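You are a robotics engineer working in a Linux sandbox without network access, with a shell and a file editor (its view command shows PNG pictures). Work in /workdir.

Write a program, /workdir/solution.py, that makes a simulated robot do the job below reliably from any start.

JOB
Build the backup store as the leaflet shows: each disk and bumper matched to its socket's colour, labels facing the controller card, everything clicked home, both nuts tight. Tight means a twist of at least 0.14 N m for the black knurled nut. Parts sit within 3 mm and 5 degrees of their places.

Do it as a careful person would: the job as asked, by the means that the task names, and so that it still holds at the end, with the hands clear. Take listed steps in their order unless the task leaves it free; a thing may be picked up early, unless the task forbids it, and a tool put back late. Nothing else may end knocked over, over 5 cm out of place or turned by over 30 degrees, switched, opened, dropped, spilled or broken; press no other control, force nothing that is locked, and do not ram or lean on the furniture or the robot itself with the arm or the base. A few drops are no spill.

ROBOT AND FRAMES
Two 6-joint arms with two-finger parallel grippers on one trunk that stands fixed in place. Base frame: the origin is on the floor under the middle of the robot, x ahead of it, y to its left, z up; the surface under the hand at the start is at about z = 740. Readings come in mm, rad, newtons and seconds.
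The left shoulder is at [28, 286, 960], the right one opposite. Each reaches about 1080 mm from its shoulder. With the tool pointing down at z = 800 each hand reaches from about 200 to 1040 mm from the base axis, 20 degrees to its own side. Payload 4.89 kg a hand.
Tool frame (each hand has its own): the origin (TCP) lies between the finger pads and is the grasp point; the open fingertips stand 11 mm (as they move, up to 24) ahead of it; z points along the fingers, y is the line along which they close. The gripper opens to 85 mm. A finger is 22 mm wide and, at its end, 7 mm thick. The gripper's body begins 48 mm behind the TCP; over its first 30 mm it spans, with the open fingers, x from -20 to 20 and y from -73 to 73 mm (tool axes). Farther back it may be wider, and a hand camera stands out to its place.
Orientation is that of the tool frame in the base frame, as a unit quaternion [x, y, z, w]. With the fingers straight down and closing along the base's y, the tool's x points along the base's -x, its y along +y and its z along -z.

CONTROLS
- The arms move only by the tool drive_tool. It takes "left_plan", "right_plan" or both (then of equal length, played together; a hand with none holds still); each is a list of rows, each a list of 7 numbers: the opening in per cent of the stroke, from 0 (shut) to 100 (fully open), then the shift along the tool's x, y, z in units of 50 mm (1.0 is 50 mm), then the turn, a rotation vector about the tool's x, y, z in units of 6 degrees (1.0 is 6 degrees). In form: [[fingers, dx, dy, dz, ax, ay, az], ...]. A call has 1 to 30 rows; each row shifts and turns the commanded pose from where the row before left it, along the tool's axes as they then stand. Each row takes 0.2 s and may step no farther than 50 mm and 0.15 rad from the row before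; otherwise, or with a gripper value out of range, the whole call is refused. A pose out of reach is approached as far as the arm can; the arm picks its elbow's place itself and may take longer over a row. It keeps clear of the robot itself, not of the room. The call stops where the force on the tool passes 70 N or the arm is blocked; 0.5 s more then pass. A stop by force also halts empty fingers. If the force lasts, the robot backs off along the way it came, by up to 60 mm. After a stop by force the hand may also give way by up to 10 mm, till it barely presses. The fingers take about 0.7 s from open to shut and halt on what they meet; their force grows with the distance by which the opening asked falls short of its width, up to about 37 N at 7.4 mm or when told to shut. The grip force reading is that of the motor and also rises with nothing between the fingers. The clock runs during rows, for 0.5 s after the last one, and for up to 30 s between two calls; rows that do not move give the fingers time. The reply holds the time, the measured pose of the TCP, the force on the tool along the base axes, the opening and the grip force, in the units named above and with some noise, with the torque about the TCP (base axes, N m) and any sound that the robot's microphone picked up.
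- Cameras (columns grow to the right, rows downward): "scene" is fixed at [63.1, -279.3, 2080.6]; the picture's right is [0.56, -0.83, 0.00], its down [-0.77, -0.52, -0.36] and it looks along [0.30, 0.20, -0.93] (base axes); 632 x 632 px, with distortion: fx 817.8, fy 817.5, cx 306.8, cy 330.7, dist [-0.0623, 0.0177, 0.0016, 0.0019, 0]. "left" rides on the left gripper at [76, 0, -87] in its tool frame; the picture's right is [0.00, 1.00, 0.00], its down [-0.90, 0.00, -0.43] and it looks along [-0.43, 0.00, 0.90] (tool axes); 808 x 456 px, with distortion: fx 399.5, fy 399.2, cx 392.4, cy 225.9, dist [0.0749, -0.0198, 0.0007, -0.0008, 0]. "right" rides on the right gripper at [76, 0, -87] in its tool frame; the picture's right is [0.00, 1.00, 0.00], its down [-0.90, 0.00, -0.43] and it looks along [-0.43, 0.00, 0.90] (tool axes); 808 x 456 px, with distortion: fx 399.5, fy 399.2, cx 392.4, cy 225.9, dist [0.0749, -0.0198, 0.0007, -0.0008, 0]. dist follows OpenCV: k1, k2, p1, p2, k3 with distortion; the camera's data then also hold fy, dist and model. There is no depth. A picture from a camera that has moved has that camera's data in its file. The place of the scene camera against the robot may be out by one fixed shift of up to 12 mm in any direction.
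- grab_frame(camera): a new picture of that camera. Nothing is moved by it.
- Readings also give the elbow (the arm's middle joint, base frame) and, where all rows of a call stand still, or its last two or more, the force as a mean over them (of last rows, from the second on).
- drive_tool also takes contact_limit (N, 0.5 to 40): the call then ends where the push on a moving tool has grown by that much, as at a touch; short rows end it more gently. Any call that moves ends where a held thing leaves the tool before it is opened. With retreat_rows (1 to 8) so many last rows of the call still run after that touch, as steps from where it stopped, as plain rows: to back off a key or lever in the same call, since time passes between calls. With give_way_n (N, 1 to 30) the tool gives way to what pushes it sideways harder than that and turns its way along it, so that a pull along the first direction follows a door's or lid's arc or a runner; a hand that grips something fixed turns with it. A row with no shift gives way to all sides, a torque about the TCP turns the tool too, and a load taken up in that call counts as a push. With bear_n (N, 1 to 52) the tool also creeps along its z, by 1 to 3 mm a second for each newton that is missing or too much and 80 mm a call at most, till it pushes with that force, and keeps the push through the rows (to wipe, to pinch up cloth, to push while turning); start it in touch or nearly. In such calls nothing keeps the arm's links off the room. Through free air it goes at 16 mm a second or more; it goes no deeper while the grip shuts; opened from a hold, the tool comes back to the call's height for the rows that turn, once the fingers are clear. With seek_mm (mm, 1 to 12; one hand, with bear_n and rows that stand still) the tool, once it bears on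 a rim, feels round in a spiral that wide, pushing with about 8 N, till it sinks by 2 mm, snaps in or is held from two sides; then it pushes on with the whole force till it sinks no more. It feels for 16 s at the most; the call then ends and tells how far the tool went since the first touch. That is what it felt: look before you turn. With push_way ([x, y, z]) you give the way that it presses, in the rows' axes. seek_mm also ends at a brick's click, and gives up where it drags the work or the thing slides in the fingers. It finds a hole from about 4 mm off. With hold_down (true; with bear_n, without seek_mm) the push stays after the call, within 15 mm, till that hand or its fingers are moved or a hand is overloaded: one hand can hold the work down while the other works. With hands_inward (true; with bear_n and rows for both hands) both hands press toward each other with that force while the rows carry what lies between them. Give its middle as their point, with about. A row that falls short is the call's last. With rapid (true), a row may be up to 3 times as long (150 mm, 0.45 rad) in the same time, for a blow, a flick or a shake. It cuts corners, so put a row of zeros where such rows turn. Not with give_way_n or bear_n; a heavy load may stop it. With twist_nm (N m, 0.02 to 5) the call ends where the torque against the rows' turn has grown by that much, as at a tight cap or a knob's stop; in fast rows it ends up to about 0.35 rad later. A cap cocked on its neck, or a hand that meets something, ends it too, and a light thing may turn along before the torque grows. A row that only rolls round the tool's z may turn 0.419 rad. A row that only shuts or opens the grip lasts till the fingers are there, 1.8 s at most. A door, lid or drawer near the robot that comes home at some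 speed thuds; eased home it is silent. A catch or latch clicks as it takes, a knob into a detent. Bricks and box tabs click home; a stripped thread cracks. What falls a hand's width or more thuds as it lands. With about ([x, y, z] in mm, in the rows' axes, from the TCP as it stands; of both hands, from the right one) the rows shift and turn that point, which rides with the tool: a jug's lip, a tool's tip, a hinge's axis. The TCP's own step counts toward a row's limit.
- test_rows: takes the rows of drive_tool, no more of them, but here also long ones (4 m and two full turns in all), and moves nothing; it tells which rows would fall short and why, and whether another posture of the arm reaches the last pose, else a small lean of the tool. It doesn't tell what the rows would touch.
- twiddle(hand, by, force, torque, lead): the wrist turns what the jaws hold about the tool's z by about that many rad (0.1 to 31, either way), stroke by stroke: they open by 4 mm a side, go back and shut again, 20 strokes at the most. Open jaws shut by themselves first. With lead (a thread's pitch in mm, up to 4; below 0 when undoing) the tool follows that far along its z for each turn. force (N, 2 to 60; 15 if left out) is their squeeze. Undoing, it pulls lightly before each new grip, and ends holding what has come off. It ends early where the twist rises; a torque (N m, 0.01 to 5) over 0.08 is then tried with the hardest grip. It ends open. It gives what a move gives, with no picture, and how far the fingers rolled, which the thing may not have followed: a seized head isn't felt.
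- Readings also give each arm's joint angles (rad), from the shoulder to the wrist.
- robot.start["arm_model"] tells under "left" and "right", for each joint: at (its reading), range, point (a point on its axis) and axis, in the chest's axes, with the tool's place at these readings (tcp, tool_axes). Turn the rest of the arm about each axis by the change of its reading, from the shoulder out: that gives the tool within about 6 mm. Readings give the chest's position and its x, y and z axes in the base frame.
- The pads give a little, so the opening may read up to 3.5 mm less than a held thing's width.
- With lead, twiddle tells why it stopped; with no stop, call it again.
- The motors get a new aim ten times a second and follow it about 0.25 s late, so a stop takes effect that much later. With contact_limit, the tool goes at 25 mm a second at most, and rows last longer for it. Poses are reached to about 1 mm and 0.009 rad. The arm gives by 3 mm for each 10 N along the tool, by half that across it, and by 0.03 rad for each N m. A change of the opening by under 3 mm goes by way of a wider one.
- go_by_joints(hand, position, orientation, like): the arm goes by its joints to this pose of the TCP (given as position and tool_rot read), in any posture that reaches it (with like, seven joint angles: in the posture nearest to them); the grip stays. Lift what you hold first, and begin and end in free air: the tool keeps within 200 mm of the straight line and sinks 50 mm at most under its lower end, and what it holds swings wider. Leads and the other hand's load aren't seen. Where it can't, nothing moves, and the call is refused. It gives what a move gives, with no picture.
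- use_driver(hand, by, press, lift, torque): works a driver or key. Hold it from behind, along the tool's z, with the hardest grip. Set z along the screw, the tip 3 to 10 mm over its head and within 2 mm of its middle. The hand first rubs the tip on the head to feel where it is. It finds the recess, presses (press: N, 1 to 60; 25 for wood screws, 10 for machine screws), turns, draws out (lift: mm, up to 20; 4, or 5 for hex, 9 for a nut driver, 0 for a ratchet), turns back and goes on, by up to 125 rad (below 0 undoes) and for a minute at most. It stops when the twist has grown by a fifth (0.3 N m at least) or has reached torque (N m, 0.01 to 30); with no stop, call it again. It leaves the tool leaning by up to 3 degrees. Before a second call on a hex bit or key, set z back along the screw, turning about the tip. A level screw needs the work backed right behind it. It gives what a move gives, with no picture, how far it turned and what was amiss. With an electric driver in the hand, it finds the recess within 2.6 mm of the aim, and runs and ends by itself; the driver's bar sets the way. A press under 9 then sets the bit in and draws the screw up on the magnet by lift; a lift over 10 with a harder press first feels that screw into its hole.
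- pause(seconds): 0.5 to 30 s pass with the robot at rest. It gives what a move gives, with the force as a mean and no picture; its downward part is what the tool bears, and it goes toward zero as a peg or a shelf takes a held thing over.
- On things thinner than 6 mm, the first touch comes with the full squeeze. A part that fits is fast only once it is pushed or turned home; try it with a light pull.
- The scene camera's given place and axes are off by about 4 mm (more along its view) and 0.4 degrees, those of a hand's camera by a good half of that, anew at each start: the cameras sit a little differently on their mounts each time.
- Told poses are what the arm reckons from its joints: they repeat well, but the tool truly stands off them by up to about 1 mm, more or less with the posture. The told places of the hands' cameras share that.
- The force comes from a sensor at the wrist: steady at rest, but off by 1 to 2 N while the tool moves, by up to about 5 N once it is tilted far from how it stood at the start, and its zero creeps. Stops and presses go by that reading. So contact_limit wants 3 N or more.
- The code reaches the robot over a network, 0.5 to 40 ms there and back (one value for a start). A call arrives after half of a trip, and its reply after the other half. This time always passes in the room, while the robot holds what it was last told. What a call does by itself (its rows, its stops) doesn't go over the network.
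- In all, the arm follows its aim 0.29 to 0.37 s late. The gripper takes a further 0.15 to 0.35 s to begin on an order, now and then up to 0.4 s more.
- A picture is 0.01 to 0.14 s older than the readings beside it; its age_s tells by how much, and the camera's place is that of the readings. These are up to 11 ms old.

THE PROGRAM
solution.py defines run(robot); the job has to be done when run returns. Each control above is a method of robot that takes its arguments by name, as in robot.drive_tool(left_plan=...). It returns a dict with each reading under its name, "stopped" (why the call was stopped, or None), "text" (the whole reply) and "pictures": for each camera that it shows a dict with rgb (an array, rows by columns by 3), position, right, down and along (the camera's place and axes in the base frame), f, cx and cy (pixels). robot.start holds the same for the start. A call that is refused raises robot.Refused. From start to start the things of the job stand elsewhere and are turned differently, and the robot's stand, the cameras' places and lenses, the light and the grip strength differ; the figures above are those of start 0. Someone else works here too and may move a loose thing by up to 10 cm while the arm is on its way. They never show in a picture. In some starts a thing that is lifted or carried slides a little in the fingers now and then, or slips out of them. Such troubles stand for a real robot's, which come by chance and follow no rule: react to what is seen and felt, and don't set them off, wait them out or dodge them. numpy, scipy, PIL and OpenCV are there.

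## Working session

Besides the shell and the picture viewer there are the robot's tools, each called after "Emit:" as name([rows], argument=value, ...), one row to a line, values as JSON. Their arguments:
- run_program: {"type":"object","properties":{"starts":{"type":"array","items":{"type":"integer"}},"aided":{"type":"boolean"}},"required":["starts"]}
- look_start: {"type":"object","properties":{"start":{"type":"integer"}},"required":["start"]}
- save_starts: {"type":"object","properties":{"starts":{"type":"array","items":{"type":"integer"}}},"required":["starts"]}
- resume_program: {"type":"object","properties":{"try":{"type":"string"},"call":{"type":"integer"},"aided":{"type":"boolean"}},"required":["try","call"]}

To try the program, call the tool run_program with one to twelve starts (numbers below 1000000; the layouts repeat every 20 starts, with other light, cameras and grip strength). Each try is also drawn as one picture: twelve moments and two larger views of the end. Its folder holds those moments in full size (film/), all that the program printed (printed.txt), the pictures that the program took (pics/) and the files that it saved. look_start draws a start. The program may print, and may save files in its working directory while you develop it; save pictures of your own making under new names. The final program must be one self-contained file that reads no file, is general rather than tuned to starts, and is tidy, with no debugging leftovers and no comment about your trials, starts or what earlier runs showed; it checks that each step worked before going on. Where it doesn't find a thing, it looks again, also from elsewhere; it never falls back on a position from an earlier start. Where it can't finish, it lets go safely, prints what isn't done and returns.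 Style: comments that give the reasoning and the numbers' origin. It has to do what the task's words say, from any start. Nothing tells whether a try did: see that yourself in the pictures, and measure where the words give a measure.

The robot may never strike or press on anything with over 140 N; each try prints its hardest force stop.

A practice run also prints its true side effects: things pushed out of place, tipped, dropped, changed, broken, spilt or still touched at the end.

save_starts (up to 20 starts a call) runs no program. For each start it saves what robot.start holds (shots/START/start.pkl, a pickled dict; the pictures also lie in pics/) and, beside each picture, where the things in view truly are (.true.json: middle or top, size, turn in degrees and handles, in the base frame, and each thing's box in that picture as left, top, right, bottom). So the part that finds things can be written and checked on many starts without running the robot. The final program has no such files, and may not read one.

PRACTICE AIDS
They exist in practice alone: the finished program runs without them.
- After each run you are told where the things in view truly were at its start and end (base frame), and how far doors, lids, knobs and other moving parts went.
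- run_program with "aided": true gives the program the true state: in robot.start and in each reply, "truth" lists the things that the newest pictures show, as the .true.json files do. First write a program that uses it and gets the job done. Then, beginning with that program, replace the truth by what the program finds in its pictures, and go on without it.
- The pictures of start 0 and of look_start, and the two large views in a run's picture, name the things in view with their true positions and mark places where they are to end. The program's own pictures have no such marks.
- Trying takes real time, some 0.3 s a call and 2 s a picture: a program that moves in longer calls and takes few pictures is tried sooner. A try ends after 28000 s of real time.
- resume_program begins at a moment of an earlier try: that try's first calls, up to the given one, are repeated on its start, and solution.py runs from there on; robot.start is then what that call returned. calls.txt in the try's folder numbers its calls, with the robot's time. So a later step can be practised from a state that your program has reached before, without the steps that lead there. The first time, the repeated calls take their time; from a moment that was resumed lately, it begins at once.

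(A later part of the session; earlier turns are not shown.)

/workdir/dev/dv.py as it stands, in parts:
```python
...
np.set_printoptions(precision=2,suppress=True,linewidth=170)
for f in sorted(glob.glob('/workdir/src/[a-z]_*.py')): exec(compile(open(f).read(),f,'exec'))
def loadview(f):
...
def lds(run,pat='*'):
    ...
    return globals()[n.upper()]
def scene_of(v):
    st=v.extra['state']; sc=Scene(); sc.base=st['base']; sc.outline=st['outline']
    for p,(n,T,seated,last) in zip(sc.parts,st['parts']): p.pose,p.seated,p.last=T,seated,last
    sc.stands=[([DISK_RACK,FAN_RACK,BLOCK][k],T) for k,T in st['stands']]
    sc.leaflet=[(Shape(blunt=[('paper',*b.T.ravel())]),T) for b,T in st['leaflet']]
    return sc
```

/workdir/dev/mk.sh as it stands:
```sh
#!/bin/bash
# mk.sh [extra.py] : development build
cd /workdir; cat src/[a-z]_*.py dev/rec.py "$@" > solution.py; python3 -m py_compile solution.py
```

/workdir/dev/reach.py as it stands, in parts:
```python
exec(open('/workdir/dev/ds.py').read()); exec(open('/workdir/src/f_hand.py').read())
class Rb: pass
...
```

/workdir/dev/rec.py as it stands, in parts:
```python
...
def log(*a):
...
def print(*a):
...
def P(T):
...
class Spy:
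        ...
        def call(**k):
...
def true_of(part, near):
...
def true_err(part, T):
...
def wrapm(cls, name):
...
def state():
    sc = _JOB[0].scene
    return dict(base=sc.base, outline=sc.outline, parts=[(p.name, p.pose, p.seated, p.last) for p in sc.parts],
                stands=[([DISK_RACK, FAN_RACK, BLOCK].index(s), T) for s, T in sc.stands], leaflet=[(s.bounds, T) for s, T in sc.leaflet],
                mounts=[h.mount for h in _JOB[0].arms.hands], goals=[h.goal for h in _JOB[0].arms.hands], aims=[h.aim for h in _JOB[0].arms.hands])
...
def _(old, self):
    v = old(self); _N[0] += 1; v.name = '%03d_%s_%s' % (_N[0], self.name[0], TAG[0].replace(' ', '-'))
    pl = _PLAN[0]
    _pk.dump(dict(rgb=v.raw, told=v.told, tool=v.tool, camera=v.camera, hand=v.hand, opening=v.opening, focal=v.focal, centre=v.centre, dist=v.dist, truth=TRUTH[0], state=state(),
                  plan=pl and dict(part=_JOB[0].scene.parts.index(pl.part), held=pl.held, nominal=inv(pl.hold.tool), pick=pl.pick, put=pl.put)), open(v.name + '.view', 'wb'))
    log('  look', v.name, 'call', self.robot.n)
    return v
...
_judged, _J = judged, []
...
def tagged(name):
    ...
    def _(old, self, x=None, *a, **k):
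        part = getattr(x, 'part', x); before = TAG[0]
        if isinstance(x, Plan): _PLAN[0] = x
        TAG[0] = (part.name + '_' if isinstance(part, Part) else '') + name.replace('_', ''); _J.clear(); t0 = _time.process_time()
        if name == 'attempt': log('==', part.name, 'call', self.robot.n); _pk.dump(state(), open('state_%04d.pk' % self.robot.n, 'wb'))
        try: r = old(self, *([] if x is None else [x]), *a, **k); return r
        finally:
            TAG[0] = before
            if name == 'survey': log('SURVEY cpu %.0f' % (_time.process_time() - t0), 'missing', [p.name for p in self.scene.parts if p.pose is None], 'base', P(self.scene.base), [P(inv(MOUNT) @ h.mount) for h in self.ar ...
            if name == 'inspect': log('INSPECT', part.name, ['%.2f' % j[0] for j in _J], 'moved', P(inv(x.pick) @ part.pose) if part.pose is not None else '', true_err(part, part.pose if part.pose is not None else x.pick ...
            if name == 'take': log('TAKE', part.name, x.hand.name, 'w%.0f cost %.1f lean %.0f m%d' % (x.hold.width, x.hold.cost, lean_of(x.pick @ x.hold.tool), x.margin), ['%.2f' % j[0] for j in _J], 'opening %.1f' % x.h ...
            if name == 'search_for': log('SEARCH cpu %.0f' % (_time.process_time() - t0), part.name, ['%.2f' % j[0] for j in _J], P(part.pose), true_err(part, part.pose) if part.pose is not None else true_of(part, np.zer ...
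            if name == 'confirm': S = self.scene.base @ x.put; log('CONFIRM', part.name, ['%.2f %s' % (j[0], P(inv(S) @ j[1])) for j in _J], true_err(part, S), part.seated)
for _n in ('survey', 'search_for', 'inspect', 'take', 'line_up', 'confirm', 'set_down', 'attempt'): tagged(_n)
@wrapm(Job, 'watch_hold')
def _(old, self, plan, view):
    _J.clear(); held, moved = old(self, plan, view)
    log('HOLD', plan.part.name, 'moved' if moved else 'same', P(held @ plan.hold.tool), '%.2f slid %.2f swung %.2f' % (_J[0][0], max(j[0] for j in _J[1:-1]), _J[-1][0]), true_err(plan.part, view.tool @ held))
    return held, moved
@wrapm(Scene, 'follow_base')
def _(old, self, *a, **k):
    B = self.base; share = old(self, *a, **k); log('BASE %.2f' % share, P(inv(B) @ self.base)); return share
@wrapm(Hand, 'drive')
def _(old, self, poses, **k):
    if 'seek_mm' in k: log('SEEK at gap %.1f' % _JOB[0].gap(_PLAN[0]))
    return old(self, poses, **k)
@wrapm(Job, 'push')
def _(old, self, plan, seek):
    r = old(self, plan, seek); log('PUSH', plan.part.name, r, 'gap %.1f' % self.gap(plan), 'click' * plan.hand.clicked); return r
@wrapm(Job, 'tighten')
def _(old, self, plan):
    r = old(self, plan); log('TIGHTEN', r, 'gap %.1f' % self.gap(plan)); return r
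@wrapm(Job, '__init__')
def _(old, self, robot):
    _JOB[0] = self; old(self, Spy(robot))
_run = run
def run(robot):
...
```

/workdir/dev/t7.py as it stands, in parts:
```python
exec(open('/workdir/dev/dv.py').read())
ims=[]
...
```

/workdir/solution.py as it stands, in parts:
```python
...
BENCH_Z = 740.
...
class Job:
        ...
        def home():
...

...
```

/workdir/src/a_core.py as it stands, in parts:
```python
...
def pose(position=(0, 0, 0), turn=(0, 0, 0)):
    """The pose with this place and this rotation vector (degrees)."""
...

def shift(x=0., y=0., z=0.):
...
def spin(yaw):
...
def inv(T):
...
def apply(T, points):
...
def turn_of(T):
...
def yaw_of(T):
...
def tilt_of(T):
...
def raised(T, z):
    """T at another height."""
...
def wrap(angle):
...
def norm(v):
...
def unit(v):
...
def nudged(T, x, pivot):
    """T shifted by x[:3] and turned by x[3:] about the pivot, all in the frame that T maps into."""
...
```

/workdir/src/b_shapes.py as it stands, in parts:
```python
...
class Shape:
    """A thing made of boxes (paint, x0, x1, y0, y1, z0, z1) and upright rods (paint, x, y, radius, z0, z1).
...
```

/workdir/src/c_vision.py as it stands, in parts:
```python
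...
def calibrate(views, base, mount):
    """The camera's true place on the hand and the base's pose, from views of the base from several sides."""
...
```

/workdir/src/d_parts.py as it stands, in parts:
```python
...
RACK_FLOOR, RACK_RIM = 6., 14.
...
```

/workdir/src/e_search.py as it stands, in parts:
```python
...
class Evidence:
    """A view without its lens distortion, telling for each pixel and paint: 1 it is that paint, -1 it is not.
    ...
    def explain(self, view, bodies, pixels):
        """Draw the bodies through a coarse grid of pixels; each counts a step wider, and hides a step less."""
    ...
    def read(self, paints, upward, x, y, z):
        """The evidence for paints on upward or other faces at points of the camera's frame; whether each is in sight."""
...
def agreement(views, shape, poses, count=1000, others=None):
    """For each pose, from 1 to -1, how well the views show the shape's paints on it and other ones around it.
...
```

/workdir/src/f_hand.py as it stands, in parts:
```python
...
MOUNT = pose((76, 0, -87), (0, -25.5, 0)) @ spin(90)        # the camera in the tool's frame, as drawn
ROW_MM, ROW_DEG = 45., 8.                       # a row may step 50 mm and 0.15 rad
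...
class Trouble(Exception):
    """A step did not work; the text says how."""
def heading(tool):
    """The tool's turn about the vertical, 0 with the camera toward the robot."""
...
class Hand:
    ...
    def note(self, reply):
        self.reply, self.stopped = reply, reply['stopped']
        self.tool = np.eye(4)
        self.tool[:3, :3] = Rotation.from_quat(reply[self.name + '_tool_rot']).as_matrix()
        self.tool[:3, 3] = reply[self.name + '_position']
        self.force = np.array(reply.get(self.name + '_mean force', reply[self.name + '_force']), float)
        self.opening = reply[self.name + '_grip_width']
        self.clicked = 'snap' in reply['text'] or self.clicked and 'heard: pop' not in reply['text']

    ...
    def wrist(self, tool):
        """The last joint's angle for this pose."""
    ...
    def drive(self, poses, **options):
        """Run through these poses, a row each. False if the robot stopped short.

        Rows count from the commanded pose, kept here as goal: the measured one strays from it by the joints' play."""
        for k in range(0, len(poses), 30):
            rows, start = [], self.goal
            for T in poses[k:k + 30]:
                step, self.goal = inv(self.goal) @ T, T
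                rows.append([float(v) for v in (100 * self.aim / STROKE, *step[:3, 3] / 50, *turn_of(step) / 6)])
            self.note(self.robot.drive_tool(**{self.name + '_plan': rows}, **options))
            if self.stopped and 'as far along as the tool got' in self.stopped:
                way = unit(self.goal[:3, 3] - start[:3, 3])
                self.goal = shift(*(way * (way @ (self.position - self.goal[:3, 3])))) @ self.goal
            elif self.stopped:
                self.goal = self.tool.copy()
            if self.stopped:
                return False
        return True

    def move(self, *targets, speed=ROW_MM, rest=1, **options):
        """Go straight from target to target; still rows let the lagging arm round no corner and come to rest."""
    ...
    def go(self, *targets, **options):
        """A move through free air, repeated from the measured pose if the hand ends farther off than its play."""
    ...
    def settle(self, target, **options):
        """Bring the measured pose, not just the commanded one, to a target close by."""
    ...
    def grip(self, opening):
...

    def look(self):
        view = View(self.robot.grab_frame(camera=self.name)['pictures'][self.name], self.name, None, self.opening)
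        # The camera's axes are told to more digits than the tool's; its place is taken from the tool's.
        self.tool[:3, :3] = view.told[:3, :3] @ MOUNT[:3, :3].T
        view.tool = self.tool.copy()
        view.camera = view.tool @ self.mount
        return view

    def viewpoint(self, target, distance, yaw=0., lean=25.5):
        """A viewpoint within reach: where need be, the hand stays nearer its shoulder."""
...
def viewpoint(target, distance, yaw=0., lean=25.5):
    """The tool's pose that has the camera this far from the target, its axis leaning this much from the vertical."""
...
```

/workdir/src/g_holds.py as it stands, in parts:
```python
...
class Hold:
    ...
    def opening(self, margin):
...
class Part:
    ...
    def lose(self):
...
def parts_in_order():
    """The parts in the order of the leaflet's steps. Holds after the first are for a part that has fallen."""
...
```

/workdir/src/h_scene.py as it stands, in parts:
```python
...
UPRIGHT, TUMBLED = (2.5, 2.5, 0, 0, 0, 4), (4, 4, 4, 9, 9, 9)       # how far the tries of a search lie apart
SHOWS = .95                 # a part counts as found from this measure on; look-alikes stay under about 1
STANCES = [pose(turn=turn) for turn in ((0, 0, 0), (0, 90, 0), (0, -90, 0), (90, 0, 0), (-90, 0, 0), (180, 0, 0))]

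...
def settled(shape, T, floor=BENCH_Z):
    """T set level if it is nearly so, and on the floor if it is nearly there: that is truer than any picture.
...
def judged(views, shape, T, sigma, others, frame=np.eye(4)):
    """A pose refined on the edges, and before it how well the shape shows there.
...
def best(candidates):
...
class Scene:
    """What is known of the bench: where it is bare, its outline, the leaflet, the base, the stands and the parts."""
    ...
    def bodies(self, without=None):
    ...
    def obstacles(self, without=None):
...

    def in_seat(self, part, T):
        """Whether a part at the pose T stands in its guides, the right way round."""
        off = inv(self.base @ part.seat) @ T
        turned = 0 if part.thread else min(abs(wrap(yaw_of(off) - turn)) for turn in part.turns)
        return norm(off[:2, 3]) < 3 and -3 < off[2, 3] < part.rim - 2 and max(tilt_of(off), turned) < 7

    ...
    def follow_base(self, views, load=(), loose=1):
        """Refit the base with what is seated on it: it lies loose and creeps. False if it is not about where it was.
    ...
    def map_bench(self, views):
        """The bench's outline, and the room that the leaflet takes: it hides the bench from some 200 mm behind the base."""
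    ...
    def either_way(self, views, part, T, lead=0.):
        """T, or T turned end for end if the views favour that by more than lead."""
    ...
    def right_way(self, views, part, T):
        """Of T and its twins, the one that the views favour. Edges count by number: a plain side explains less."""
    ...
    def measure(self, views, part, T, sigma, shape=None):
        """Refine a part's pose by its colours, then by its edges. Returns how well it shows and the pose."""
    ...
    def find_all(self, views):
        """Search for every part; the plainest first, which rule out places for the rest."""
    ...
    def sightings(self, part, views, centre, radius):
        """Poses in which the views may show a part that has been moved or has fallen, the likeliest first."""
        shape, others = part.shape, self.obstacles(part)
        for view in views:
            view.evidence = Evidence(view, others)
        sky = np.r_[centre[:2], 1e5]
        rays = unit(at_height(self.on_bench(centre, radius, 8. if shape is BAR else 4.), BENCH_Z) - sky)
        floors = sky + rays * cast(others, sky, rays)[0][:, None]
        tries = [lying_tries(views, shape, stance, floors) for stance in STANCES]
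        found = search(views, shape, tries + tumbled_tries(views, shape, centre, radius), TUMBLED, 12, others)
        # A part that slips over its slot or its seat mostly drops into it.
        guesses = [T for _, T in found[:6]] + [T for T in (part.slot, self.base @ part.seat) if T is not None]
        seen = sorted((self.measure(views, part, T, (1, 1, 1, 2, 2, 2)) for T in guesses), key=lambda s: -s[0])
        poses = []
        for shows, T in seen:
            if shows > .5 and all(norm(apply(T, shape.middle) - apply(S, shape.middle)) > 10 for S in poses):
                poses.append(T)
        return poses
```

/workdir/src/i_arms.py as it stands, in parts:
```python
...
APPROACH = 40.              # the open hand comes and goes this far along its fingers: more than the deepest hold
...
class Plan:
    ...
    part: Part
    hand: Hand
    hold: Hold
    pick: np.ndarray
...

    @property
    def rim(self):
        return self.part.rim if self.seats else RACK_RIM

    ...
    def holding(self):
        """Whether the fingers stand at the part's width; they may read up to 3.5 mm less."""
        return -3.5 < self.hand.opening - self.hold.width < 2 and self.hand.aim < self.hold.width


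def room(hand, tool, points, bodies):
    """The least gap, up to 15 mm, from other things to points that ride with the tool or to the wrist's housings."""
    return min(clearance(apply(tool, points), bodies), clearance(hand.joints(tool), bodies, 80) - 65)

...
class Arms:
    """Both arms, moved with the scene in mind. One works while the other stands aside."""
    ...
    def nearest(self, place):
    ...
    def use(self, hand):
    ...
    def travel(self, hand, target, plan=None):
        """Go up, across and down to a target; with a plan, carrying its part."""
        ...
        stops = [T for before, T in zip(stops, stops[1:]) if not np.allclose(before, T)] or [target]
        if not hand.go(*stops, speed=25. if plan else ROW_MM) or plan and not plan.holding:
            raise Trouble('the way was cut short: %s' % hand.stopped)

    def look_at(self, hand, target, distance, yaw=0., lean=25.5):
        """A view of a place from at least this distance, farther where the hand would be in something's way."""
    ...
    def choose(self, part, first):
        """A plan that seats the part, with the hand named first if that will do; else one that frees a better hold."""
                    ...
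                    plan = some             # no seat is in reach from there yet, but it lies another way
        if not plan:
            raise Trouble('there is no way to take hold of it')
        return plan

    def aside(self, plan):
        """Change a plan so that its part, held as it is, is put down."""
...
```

```bash
cd /workdir && cat > src/j_job.py <<'E'


# ------------------------------------------------------------------ the job

TIGHT = .2                  # N m: the 0.14 that is asked for, and room for the wrist sensor's error
TOUCH = 5.                  # N: clear of the force reading's error of 1 to 2 N, and too little to shift the base
PULL = 12.                  # N: a snapped part comes out at about 8; what holds harder is stuck
ATTEMPTS = 9                # for each part; setting a fallen one upright takes up to three


class Job:
    def __init__(self, robot):
        self.scene = Scene()
        self.arms = Arms(robot, self.scene)
        self.base_astray = False

    # ---- finding things

    def find_base(self):
        """Look down on the bench from more and more places till the base shows."""
        views = []
        for hand, sights in zip(self.arms.hands * 2, (((540, 110), (620, -60)), ((480, -150), (700, -100)),
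                                                      ((400, 0), (760, 200)), ((420, -300), (800, 0)))):
            views += [self.arms.look_at(hand, (x, y, BENCH_Z), 540, 0, 14) for x, y in sights]
            if self.scene.find_base(views):
                return
        raise Trouble('the base is not to be seen')

    def find_base_again(self):
        """The base has been shifted; it will not have been turned end for end."""
        scene, before = self.scene, self.scene.base
        self.find_base()
        if abs(wrap(yaw_of(scene.base) - yaw_of(before))) > 90:
            scene.base = scene.base @ spin(180)
        views = self.circle(scene.base[:3, 3] + (0, 0, 40), 330, (-70, 0, 70))
        if not (scene.follow_base(views, loose=4) and scene.follow_base(views)):
            scene.base = before
            raise Trouble('the base does not show clearly')
        self.base_astray = False

    def circle(self, place, distance, yaws, lean=25.5):
        """Views of a place from several sides, in the order that turns the nearer hand's wrist least."""
        hand = self.arms.nearest(place)
        yaws = sorted(yaws, key=lambda yaw: hand.wrist(hand.viewpoint(place, distance, yaw, lean)))
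        return [self.arms.look_at(hand, place, distance, yaw, lean) for yaw in yaws]

    def sweep(self, hand, turn=0):
        """Views of the base from three sides, then of the hand's own half of the bench."""
        side, middle = hand.side, self.scene.base[:3, 3]
        sights = (((0, 0), 300, -70, 25), ((0, -60), 300, 0, 15), ((0, 0), 300, 70, 25), ((0, 170), 380, 0, 20),
                  ((20, 330), 460, 0, 15), ((-20, 220), 430, -90, 30))
        return [self.arms.look_at(hand, middle + (x, side * y, 5), distance, side * (yaw + turn), lean)
                for (x, y), distance, yaw, lean in sights]

    def survey(self):
        """Find the base, learn from it how each camera really sits on its hand, and find the parts."""
        self.find_base()
        views = []
        for hand in self.arms.hands:
            some = self.sweep(hand)
            # From afar the base looks the same end for end; its guides tell which way round it lies.
            fits = [calibrate(some[:4], self.scene.base @ spin(turn), MOUNT) for turn in (0, 180)]
            self.scene.base, hand.mount, share = max(fits, key=lambda fit: fit[2])
            if share < .6:
                raise Trouble('the base does not show clearly to the %s camera' % hand.name)
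            for view in some:
                view.camera = view.tool @ hand.mount
            views += some
        self.scene.map_bench(views)
        self.scene.find_all(views)

    def examine(self, part, T):
        """Look closely from all four sides at what may be a part. Returns how well it shows and its pose."""
        shape, part.pose = part.shape, T
        x, y, _ = T[:3, np.ptp(shape.bounds, axis=0).argmax()]
        views = self.circle(part.middle, 170 + shape.length / 2, np.degrees(np.arctan2(y, x)) + (0, 90, 180, 270), 38)
        part.pose = None
        self.scene.explain(views, part)
        T = self.scene.right_way(views, part, self.scene.measure(views, part, T, (2, 2, 2, 3, 3, 3))[1])
        shows, T = judged(views, shape, T, (1, 1, 1, 1, 1, 1), self.scene.bodies(part))
        return shows, settled(shape, T)

    def search_for(self, part, turn):
        """Look for a part around where it last was, then all over the bench; turn varies the viewpoints."""
        scene, seen = self.scene, []
        for near in [True] * (part.last is not None) + [False]:
            centre = np.r_[(part.last if near else scene.base)[:2, 3], BENCH_Z]
            views = (self.circle(centre, 400, turn + np.array([-135, -45, 45, 135]), 30) if near
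                     else [view for hand in self.arms.hands for view in self.sweep(hand, turn)])
            for T in scene.sightings(part, views, centre, 250 if near else 620)[:3]:
                seen.append(self.examine(part, T))
                if seen[-1][0] > SHOWS:
                    part.pose = seen[-1][1]
                    return
        if best(seen)[0] < DOUBTFUL:
            raise Trouble('it is not to be seen')
        part.pose = best(seen)[1]

    def inspect(self, plan):
        """Measure a part from close by: across the way that it will be held, then along it."""
        part, hand = plan.part, plan.hand
        top = np.r_[part.middle[:2], apply(part.pose, part.shape.corners)[:, 2].max() - 10]
        along = heading(plan.pick @ plan.hold.tool)
        across = min((along - 90, along + 90), key=lambda yaw: abs(hand.wrist(hand.viewpoint(top, 200, yaw))))
        views = [self.arms.look_at(hand, top, distance, yaw) for distance, yaw in ((215, across), (190, along))]
        # What stands in a rack may lean a little.
        level = np.abs(part.pose[2, :3]).max() > .9999 and not (part.stand == RACK_FLOOR and tilt_of(part.pose) < 10)
        self.scene.explain(views, part)
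        shows, T = self.scene.measure(views, part, part.pose, (2, 2, .3, .3, .3, 2) if level else (2, 2, .5, 1, 1, 2))
        if shows < DOUBTFUL:
            part.lose()
            raise Trouble('it is no longer where it was')
        part.pose = self.scene.either_way(views, part, settled(part.shape, T) if level else T, .05)

    # ---- handling

    def take(self, plan):
        """Close the fingers on the part."""
        part, hand, tool = plan.part, plan.hand, plan.pick @ plan.hold.tool
        self.arms.use(hand)
        hand.aim = plan.hold.opening(plan.margin)
        self.arms.travel(hand, tool @ shift(z=-APPROACH))
        part.lose()
        if not (hand.move(tool, contact_limit=TOUCH) and hand.settle(tool, contact_limit=TOUCH)):
            raise Trouble('the fingers met something on their way to it')
        # It may have been moved since the last look, and closing on a corner would knock it over.
        views = self.scene.explain([hand.look()], part)
        if judged(views, part.shape, plan.pick, (.7, .7, .5, .3, .3, .5), self.scene.bodies(part))[0] < ABSENT:
            raise Trouble('it is not between the fingers')
        hand.grip(plan.hold.width - 12)                 # the squeeze is full from 7.4 mm short of the width
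        if not plan.holding:
            raise Trouble('the fingers did not close on it')
        if part.slot is None and part.stand == RACK_FLOOR and abs(plan.pick[2, 3] - BENCH_Z - RACK_FLOOR) < 3:
            part.slot = plan.pick

    def lift(self, plan, height):
        """Draw the held part straight up."""
        free = plan.hand.move(shift(z=height) @ plan.hand.goal, contact_limit=PULL)
        plan.check()
        if not free:
            raise Trouble('it is stuck')

    def let_go(self, plan):
        hand = plan.hand
        hand.grip(max(plan.hold.opening(3.5), hand.opening))
        hand.move(hand.goal @ shift(z=-APPROACH), contact_limit=PULL)

    def watch_hold(self, plan, view):
        """Correct where the part is taken to lie in the fingers.

        One picture cannot tell a shift along the line of sight, so only what can really happen is tried: it stays
        put, slides down, or swings about the pinch. More tries always match a little better, so they need a lead."""
        shape, others = plan.part.shape, self.scene.bodies(plan.part)
        down = unit(-view.tool[2, :3] * (1, 0, 1))

        def moved(slide, swing):
            return view.tool @ nudged(plan.gripped, np.r_[slide * down, 0, swing, 0], plan.hold.pinch)

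        def tried(guess, lead, give=.5):
            shows, T = judged([view], shape, guess, (.6, .3, .6, .3, give, .3), others, view.tool)
            return shows - lead, inv(view.tool) @ T, lead

        tries = [tried(moved(slide, 0), .1 * (slide > 0)) for slide in np.arange(0, 28, 2.5)]
        if plan.may_swing:
            poses = np.array([moved(slide, swing) for slide in range(-10, 21, 2) for swing in range(-60, 61, 3)])
            tries += [tried(T, .15, 1.5) for T in poses[np.argsort(-agreement([view], shape, poses, 500))[:10]]]
        _, plan.held, lead = best(tries)
        if lead:
            plan.gripped = plan.held

    def over(self, plan, height):
        """The tool's pose that has the part this high over where it is to go."""
        return shift(z=height) @ self.scene.base @ plan.put @ inv(plan.held)

    def gap(self, plan):
        return plan.hand.tool[2, 3] - self.over(plan, 0)[2, 3]

    def line_up(self, plan):
        """Bring the part just over its guides, with it and the base measured in the same pictures."""
        part, hand = plan.part, plan.hand
        self.arms.travel(hand, self.over(plan, plan.rim + 30), plan)
        for height in (plan.rim + 30, plan.rim + 4):
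            if hand.move(self.over(plan, height), contact_limit=TOUCH):
                hand.settle(self.over(plan, height), contact_limit=TOUCH)
            plan.check()
            views = self.scene.explain([hand.look()], part)
            self.watch_hold(plan, views[0])
            if plan.seats and norm(turn_of(plan.held @ plan.hold.tool)) > (4 if part.thread else 15):
                raise Trouble('it has swung in the fingers')
            if plan.seats and not self.scene.follow_base(views, [(part.shape, hand.tool @ plan.held)]):
                self.base_astray = True
                raise Trouble('the base is no longer where it was')
        hand.settle(self.over(plan, plan.rim + 3), contact_limit=TOUCH)

    def lower(self, plan, rest, seek):
        """Lower the part till it bears, which should be at the height rest; if higher, feel round for its guides.

        True if it bears at about that height."""
        hand = plan.hand
        if hand.move(shift(z=rest - 6 - self.gap(plan)) @ hand.goal, contact_limit=TOUCH) and not hand.clicked:
            return False
        if plan.holding and not hand.clicked and self.gap(plan) > rest + 2.2:
            hand.drive([hand.goal] * 3, bear_n=12, seek_mm=seek, push_way=(-hand.goal[2, :3]).tolist())
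            hand.goal = hand.tool.copy()
        return abs(self.gap(plan) - rest) < (3.5 if plan.part.clicks else 2.4)

    def push(self, plan, seek, lodged):
        """Set the part in its seat and press it home. True when it is; one that fell in may have clicked then."""
        part, hand = plan.part, plan.hand
        idle, hand.clicked = hand.force[2], False
        if not self.lower(plan, part.thread, seek):
            return False
        # The arm gives 3 mm for each 10 N; from 29 N on the part would slide in the fingers.
        for _ in range(5):
            if hand.clicked or part.thread or not plan.holding or hand.force[2] - idle > (18 if part.clicks else 12):
                break
            hand.drive([shift(z=-2) @ hand.goal] * 2)
        hand.drive([raised(hand.goal, hand.position[2] - 1)] * 2)
        return hand.clicked or plan.holding and (not part.clicks or lodged and self.gap(plan) < 1.2)

    def tighten(self, plan):
        """Run a nut down its M5 thread, 0.8 mm a turn. True if the twist rises with the nut down on the bar.

        Else it is screwed off again and held for a new start."""
        hand = plan.hand
        if 'rose to the torque' in hand.twiddle(.8, torque=TIGHT) and abs(self.gap(plan)) < 2.5:
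            return True
        hand.twiddle(-.8)
        hand.grip(plan.hold.width - 12)
        return False

    def confirm(self, plan):
        """Look at a part that has been let go in its seat, and at the base, which may have crept under the push."""
        part, hand, scene = plan.part, plan.hand, self.scene
        part.pose = scene.base @ plan.put
        views = [self.arms.look_at(hand, part.middle, 200 + part.shape.middle[2], heading(hand.goal))]
        scene.follow_base(views)
        scene.explain(views, part)
        if judged(views, part.shape, scene.base @ plan.put, (.5,) * 6, scene.bodies(part))[0] < ABSENT:
            part.lose()
            raise Trouble('it does not show in its seat')
        part.seated = True

    def seat(self, plan):
        """Take the held part to its seat and make it fast. One that has fallen into it is only pushed."""
        part = plan.part
        lodged = self.scene.in_seat(part, plan.pick)
        if lodged:
            plan.put = part.seat @ spin(yaw_of(inv(self.scene.base) @ plan.pick))
        else:
            self.lift(plan, 25)
        for seek in (2, 3, 4):
            if not lodged:
                self.line_up(plan)
            if (lodged and part.thread or self.push(plan, seek, lodged)) and (not part.thread or self.tighten(plan)):
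                return
            plan.check()
            lodged, plan.may_swing = False, True
            self.lift(plan, max(plan.rim + 15 - self.gap(plan), 15))
        raise Trouble('it does not go home')

    def set_down(self, plan):
        """Put the held part down where its plan says."""
        self.lift(plan, 25)
        self.line_up(plan)
        self.lower(plan, 0, 3)
        plan.check()
        plan.part.pose = self.scene.base @ plan.put

    def abandon(self, plan):
        """After a failure: put the part aside if it is still held, else note where it was lost."""
        hand = plan.hand
        if plan.holding:
            try:
                self.arms.aside(plan)
                self.set_down(plan)
            except Trouble:
                if plan.holding:
                    hand.move(raised(hand.goal, BENCH_Z), contact_limit=TOUCH)
            plan.part.pose = None
        plan.part.last = hand.tool @ plan.held

    def attempt(self, part, number):
        """One try at a part: it is seated, or put down so that the next try can seat it."""
        if self.base_astray:
            self.find_base_again()
        if part.pose is None:
            self.search_for(part, 35 * (number % 3 - 1))
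        plan = self.arms.choose(part, self.arms.hands)
        self.inspect(plan)
        plan = self.arms.choose(part, [plan.hand])
        try:
            self.take(plan)
            self.seat(plan) if plan.seats else self.set_down(plan)
        except Trouble:
            self.abandon(plan)
            raise
        finally:
            self.let_go(plan)
        if plan.seats:
            self.confirm(plan)

    def build(self):
        """Seat the parts in order; each rests on those before it, so the first that fails ends the job."""
        self.survey()
        for part in self.scene.parts:
            for number in range(ATTEMPTS):
                try:
                    self.attempt(part, number)
                except Trouble as trouble:
                    print('%s: %s' % (part.name, trouble))
                if part.seated:
                    break
            else:
                return


def run(robot):
    job = Job(robot)
    for step in (job.build, *[functools.partial(job.arms.park, hand) for hand in job.arms.hands]):
        try:
            step()
        except Trouble as trouble:
            print('Stopped: %s' % trouble)
    left = [part.name for part in job.scene.parts if not part.seated]
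    print('Not done: ' + ', '.join(left) if left else 'The store is built.')
E
python3 - <<'E'
def sub(f,a,b,n=1):
    s=open('/workdir/src/'+f).read(); assert s.count(a)>=1,(f,a); open('/workdir/src/'+f,'w').write(s.replace(a,b) if n==0 else s.replace(a,b,n))
sub('h_scene.py',"SHOWS = .95                 # a part counts as found from this measure on; look-alikes stay under about 1\n",
"# Marks for how well a part shows, as judged tells it.\nSHOWS = .95                 # found: look-alikes stay under this\nDOUBTFUL = .7               # enough where it is expected, or when nothing shows better\nABSENT = .35                # what bare bench or an empty seat stay under\n")
sub('h_scene.py','''    def in_seat(''','''    def explain(self, views, part):
        """Set aside in these views all that known things other than the part account for."""
        for view in views:
            view.evidence = Evidence(view, self.obstacles(part))
        return views

    def in_seat(''')
sub('h_scene.py','''        for view in views:
            view.evidence = Evidence(view, others)
''','''        self.explain(views, part)
''')
sub('i_arms.py','''        return -3.5 < self.hand.opening - self.hold.width < 2 and self.hand.aim < self.hold.width
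''','''        return -3.5 < self.hand.opening - self.hold.width < 2 and self.hand.aim < self.hold.width

    def check(self):
        if not self.holding:
            raise Trouble('it slipped out of the fingers')
''')
sub('i_arms.py','''        if not hand.go(*stops, speed=25. if plan else ROW_MM) or plan and not plan.holding:
            raise''','''        arrived = hand.go(*stops, speed=25. if plan else ROW_MM)
        if plan:
            plan.check()
        if not arrived:
            raise''')
sub('i_arms.py','''        if not plan:
            raise Trouble('there is no''','''        if not plan:
            part.lose()
            raise Trouble('there is no''')
sub('f_hand.py','''    @property
    def position(self):''','''    def call(self, control, **arguments):
        try:
            self.note(getattr(self.robot, control)(**arguments))
        except self.robot.Refused as refusal:
            self.goal = self.tool.copy()
            raise Trouble('the robot refused: %s' % refusal) from None

    @property
    def position(self):''')
sub('f_hand.py',"self.note(self.robot.drive_tool(**{self.name + '_plan': rows}, **options))","self.call('drive_tool', **{self.name + '_plan': rows}, **options)")
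sub('f_hand.py','''    def look(self):''','''    def twiddle(self, lead, **options):
        """Screw what is held on or off till the robot stops by itself, and tell why; 13 turns at the most."""
        for _ in range(5):
            self.call('twiddle', hand=self.name, by=31 * float(np.sign(lead)), lead=lead, **options)
            self.goal, self.aim = self.tool.copy(), self.opening
            if self.stopped:
                break
        return self.stopped or ''

    def look(self):''')
sub('f_hand.py',"        self.reply, self.stopped = reply, reply['stopped']\n","        self.stopped = reply['stopped']\n")
E
python3 - <<'E'
s=open('/workdir/dev/rec.py').read()
s=s.replace("parts=[(p.name, p.pose, p.seated, p.last) for p in sc.parts],","parts=[(p.name, p.pose, p.seated, p.last) for p in sc.parts], slots=[p.slot for p in sc.parts], bare=None if sc.bare is None else sc.bare.astype('f4'),")
s=s.replace("nominal=inv(pl.hold.tool), pick","nominal=inv(pl.hold.tool), gripped=pl.gripped, pinch=pl.hold.pinch, width=pl.hold.width, may_swing=pl.may_swing, pick")
s=s.replace("'w%.0f cost %.1f lean %.0f m%d' % (x.hold.width,","'seats' if x.seats else 'RELAY', 'w%.0f cost %.1f lean %.0f m%d' % (x.hold.width,")
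s=s.replace("""            if name == 'search_for': log('SEARCH cpu %.0f' % (_time.process_time() - t0), part.name, ['%.2f' % j[0] for j in _J], P(part.pose), true_err(part, part.pose) if part.pose is not None else true_of(part, np.zeros(3)))
""","""            if name == 'search_for': log('SEARCH cpu %.0f' % (_time.process_time() - t0), part.name, P(part.pose), true_err(part, part.pose) if part.pose is not None else true_of(part, np.zeros(3)))
            if name == 'examine' and _J: log('EXAMINE %.2f' % _J[-1][0], P(_J[-1][1]), 'tilt %.0f' % tilt_of(_J[-1][1]), true_err(part, _J[-1][1]))
""")
s=s.replace("'search_for', 'inspect'","'search_for', 'examine', 'inspect'")
a=s.index("@wrapm(Job, 'watch_hold')"); b=s.index("@wrapm(Hand, 'drive')")
s=s[:a]+'''@wrapm(Job, 'watch_hold')
def _(old, self, plan, view):
    _J.clear(); g = plan.gripped; old(self, plan, view)
    log('HOLD', plan.part.name, 'same' if g is plan.gripped else 'MOVED', P(plan.held @ plan.hold.tool), '%.2f slid %.2f swung %.2f' % (_J[0][0], max(j[0] for j in _J[2:12]), max([j[0] for j in _J[12:]] or [0])), true_err(plan.part, view.tool @ plan.held))
_F = []
@wrapm(Fit, '__init__')
def _(old, self, *a, **k):
    old(self, *a, **k); _F[:] = [self]
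@wrapm(Scene, 'follow_base')
def _(old, self, *a, **k):
    B = self.base; r = old(self, *a, **k); log('BASE %.2f' % _F[0].share, P(inv(B) @ self.base)); return r
@wrapm(Scene, 'sightings')
def _(old, self, part, *a):
    _J.clear(); t0 = _time.process_time(); r = old(self, part, *a)
    log('SIGHT cpu %.0f' % (_time.process_time() - t0), ['%.2f' % j[0] for j in _J], [true_err(part, T) for T in r[:2]], true_of(part, np.zeros(3))); return r
@wrapm(Arms, 'choose')
def _(old, self, *a):
    t0 = _time.process_time()
    try: return old(self, *a)
    finally:
        if _time.process_time() - t0 > 3: log('CHOOSE cpu %.0f' % (_time.process_time() - t0))
'''+s[b:]
s=s.replace("""def _(old, self, plan, seek):
    r = old(self, plan, seek); log('PUSH'""","""def _(old, self, plan, *a):
    r = old(self, plan, *a); log('PUSH'""")
open('/workdir/dev/rec.py','w').write(s)
s=open('/workdir/dev/dv.py').read()
s=s.replace("Shape(blunt=[('paper',*b.T.ravel())])","Shape(blunt=[('unknown',*b.T.ravel())])").replace("    return sc\n","    sc.bare=st.get('bare')\n    for p,T in zip(sc.parts,st.get('slots',[])): p.slot=T\n    return sc\n")
s=s.replace("sc=Scene(); sc.base=st['base']","sc=Scene.__new__(Scene); sc.parts=[dataclasses.replace(p) for p in _PARTS]; sc.base=st['base']")
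s=s.replace("def scene_of(v):","_PARTS=parts_in_order()\ndef scene_of(v):")
open('/workdir/dev/dv.py','w').write(s)
E
dev/mk.sh && cat > dev/t8.py <<'E'
# inspect / take / hold / confirm scores, plain vs explained, and with the part absent
exec(open('/workdir/dev/dv.py').read())
import time
run=sys.argv[1]; vs=lds(run); k=0; prev=None
while k<len(vs):
    v=vs[k]; k+=1; stage=v.name.split('_')[-1]
    if stage not in('inspect','take','lineup','confirm'): continue
    if run.endswith('2') and int(v.name[:3])>79: break
    sc=scene_of(v); pl=v.extra['plan']; p=sc.parts[pl['part']]; w=[v]; out=[]
    if stage=='inspect': w.append(vs[k]); k+=1
    for ex in (0,1):
        if ex: sc.explain(w,p)
        if stage=='inspect': out.append('%.2f'%sc.measure(w,p,p.pose,(2,2,.5,1,1,2))[0])
        if stage=='take': out.append('%.2f'%judged(w,p.shape,pl['pick'],(.7,.7,.5,.3,.3,.5),sc.bodies(p))[0])
        if stage=='confirm': out.append('%.2f'%judged(w,p.shape,sc.base@pl['put'],(.5,)*6,sc.bodies(p))[0])
        if stage=='lineup':
            r=[judged(w,p.shape,shift(z=-s)@v.tool@pl['nominal'],(.6,.3,.6,.3,.5,.3),sc.bodies(p),v.tool)[0] for s in np.arange(0,28,2.5)]
            out.append('%.2f/%.2f'%(r[0],max(r[2:])))
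    if stage=='confirm' and pl['part']<16:
        q=sc.parts[pl['part']+1]; p.seated=True; q.pose=None; sc.explain(w,q); out.append('next-empty %.2f'%judged(w,q.shape,sc.base@q.seat,(.5,)*6,sc.bodies(q))[0])
    if prev!=pl['part']: print('\n%-14s'%p.name,end='')
    prev=pl['part']; print('|',stage[:3],*out,end=' ')
E
export OMP_NUM_THREADS=1; (python3 dev/t8.py 011_start0 > v/o0.txt 2>&1 &  python3 dev/t8.py 011_start2 > v/o2.txt 2>&1; wait); cat v/o0.txt v/o2.txt
```

```text
backplane     | ins 1.58 1.58 | tak 1.35 1.33 | lin 1.01/0.12 1.03/0.13 | lin 1.23/0.07 1.23/0.06 | con 1.63 1.63 next-empty -0.20 
wall          | ins 1.47 1.47 | tak 1.10 1.10 | lin 0.85/0.80 0.89/0.83 | lin 0.79/0.76 0.85/0.82 | con 0.85 0.91 next-empty -0.08 
wall          | ins 1.50 1.51 | tak 1.12 1.12 | lin 0.82/0.74 0.86/0.78 | lin 0.82/0.77 0.82/0.76 | con 0.87 0.91 next-empty -0.10 
fan           | ins 1.53 1.10 | tak 1.30 0.88 | lin 1.40/0.64 0.77/0.08 | lin 1.36/0.55 1.32/0.54 | con 1.43 1.47 next-empty -0.17 
filter        | ins 1.52 1.40 | tak 1.18 0.98 | lin 1.25/1.11 1.07/0.94 | lin 1.10/0.80 0.92/0.66 | con 1.19 1.04 next-empty 0.00 
card          | ins 1.29 1.21 | tak 1.04 1.02 | lin 0.83/0.55 0.80/0.52 | lin 0.99/0.76 0.95/0.69 | con 1.12 1.00 next-empty -0.17 
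yellow disk   | ins 1.19 1.16 | tak 0.85 0.88 | lin 1.29/1.28 1.26/1.25 | lin 1.30/1.29 1.26/1.25 | con 1.30 1.23 next-empty -0.18 
blue disk     | ins 1.42 1.42 | tak 1.35 1.30 | lin 1.25/0.63 1.16/0.52 | lin 1.27/0.68 1.10/0.53 | con 1.36 1.22 next-empty 0.04 
green disk    | ins 1.38 1.39 | tak 1.40 1.39 | lin 1.28/0.86 1.14/0.71 | lin 1.27/0.91 1.07/0.71 | con 1.38 1.21 next-empty -0.23 
red disk      | ins 1.41 1.37 | tak 1.32 1.25 | lin 1.27/0.94 1.13/0.79 | lin 1.31/0.94 1.10/0.75 | con 1.35 1.17 next-empty 0.38 
yellow bumper | ins 1.81 1.81 | tak 1.61 1.61 | lin 1.63/0.79 1.63/0.79 | lin 1.34/0.59 1.49/0.69 | lin 1.56/0.78 1.58/0.78 | lin 1.30/0.58 1.45/0.68 | con 1.50 1.57 next-empty 0.02 
blue bumper   | ins 1.60 1.60 | tak 0.81 0.81 | lin 1.58/0.80 1.61/0.81 | lin 1.44/0.71 1.52/0.72 | con 1.45 1.45 next-empty 0.01 
green bumper  | ins 1.66 1.66 | tak 1.62 1.62 | lin 1.60/0.74 1.59/0.74 | lin 1.33/0.55 1.41/0.58 | con 1.38 1.40 next-empty 0.01 
red bumper    | ins 1.83 1.83 | tak 1.63 1.63 | lin 1.52/0.79 1.52/0.77 | lin 1.35/0.46 1.46/0.51 | con 1.46 1.42 next-empty -0.32 
bar           | ins 1.78 1.78 | tak 1.35 1.35 | lin 1.29/1.25 1.21/1.16 | lin 1.33/1.29 1.27/1.23 | con 1.60 1.51 next-empty 0.00 
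nut           | ins 1.65 1.65 | tak 0.87 0.87 | lin 0.64/-0.16 0.64/-0.17 | lin 1.16/0.49 1.19/0.48 bash:  5354 Killed                     python3 dev/t8.py 011_start2 > v/o2.txt 2>&1
```

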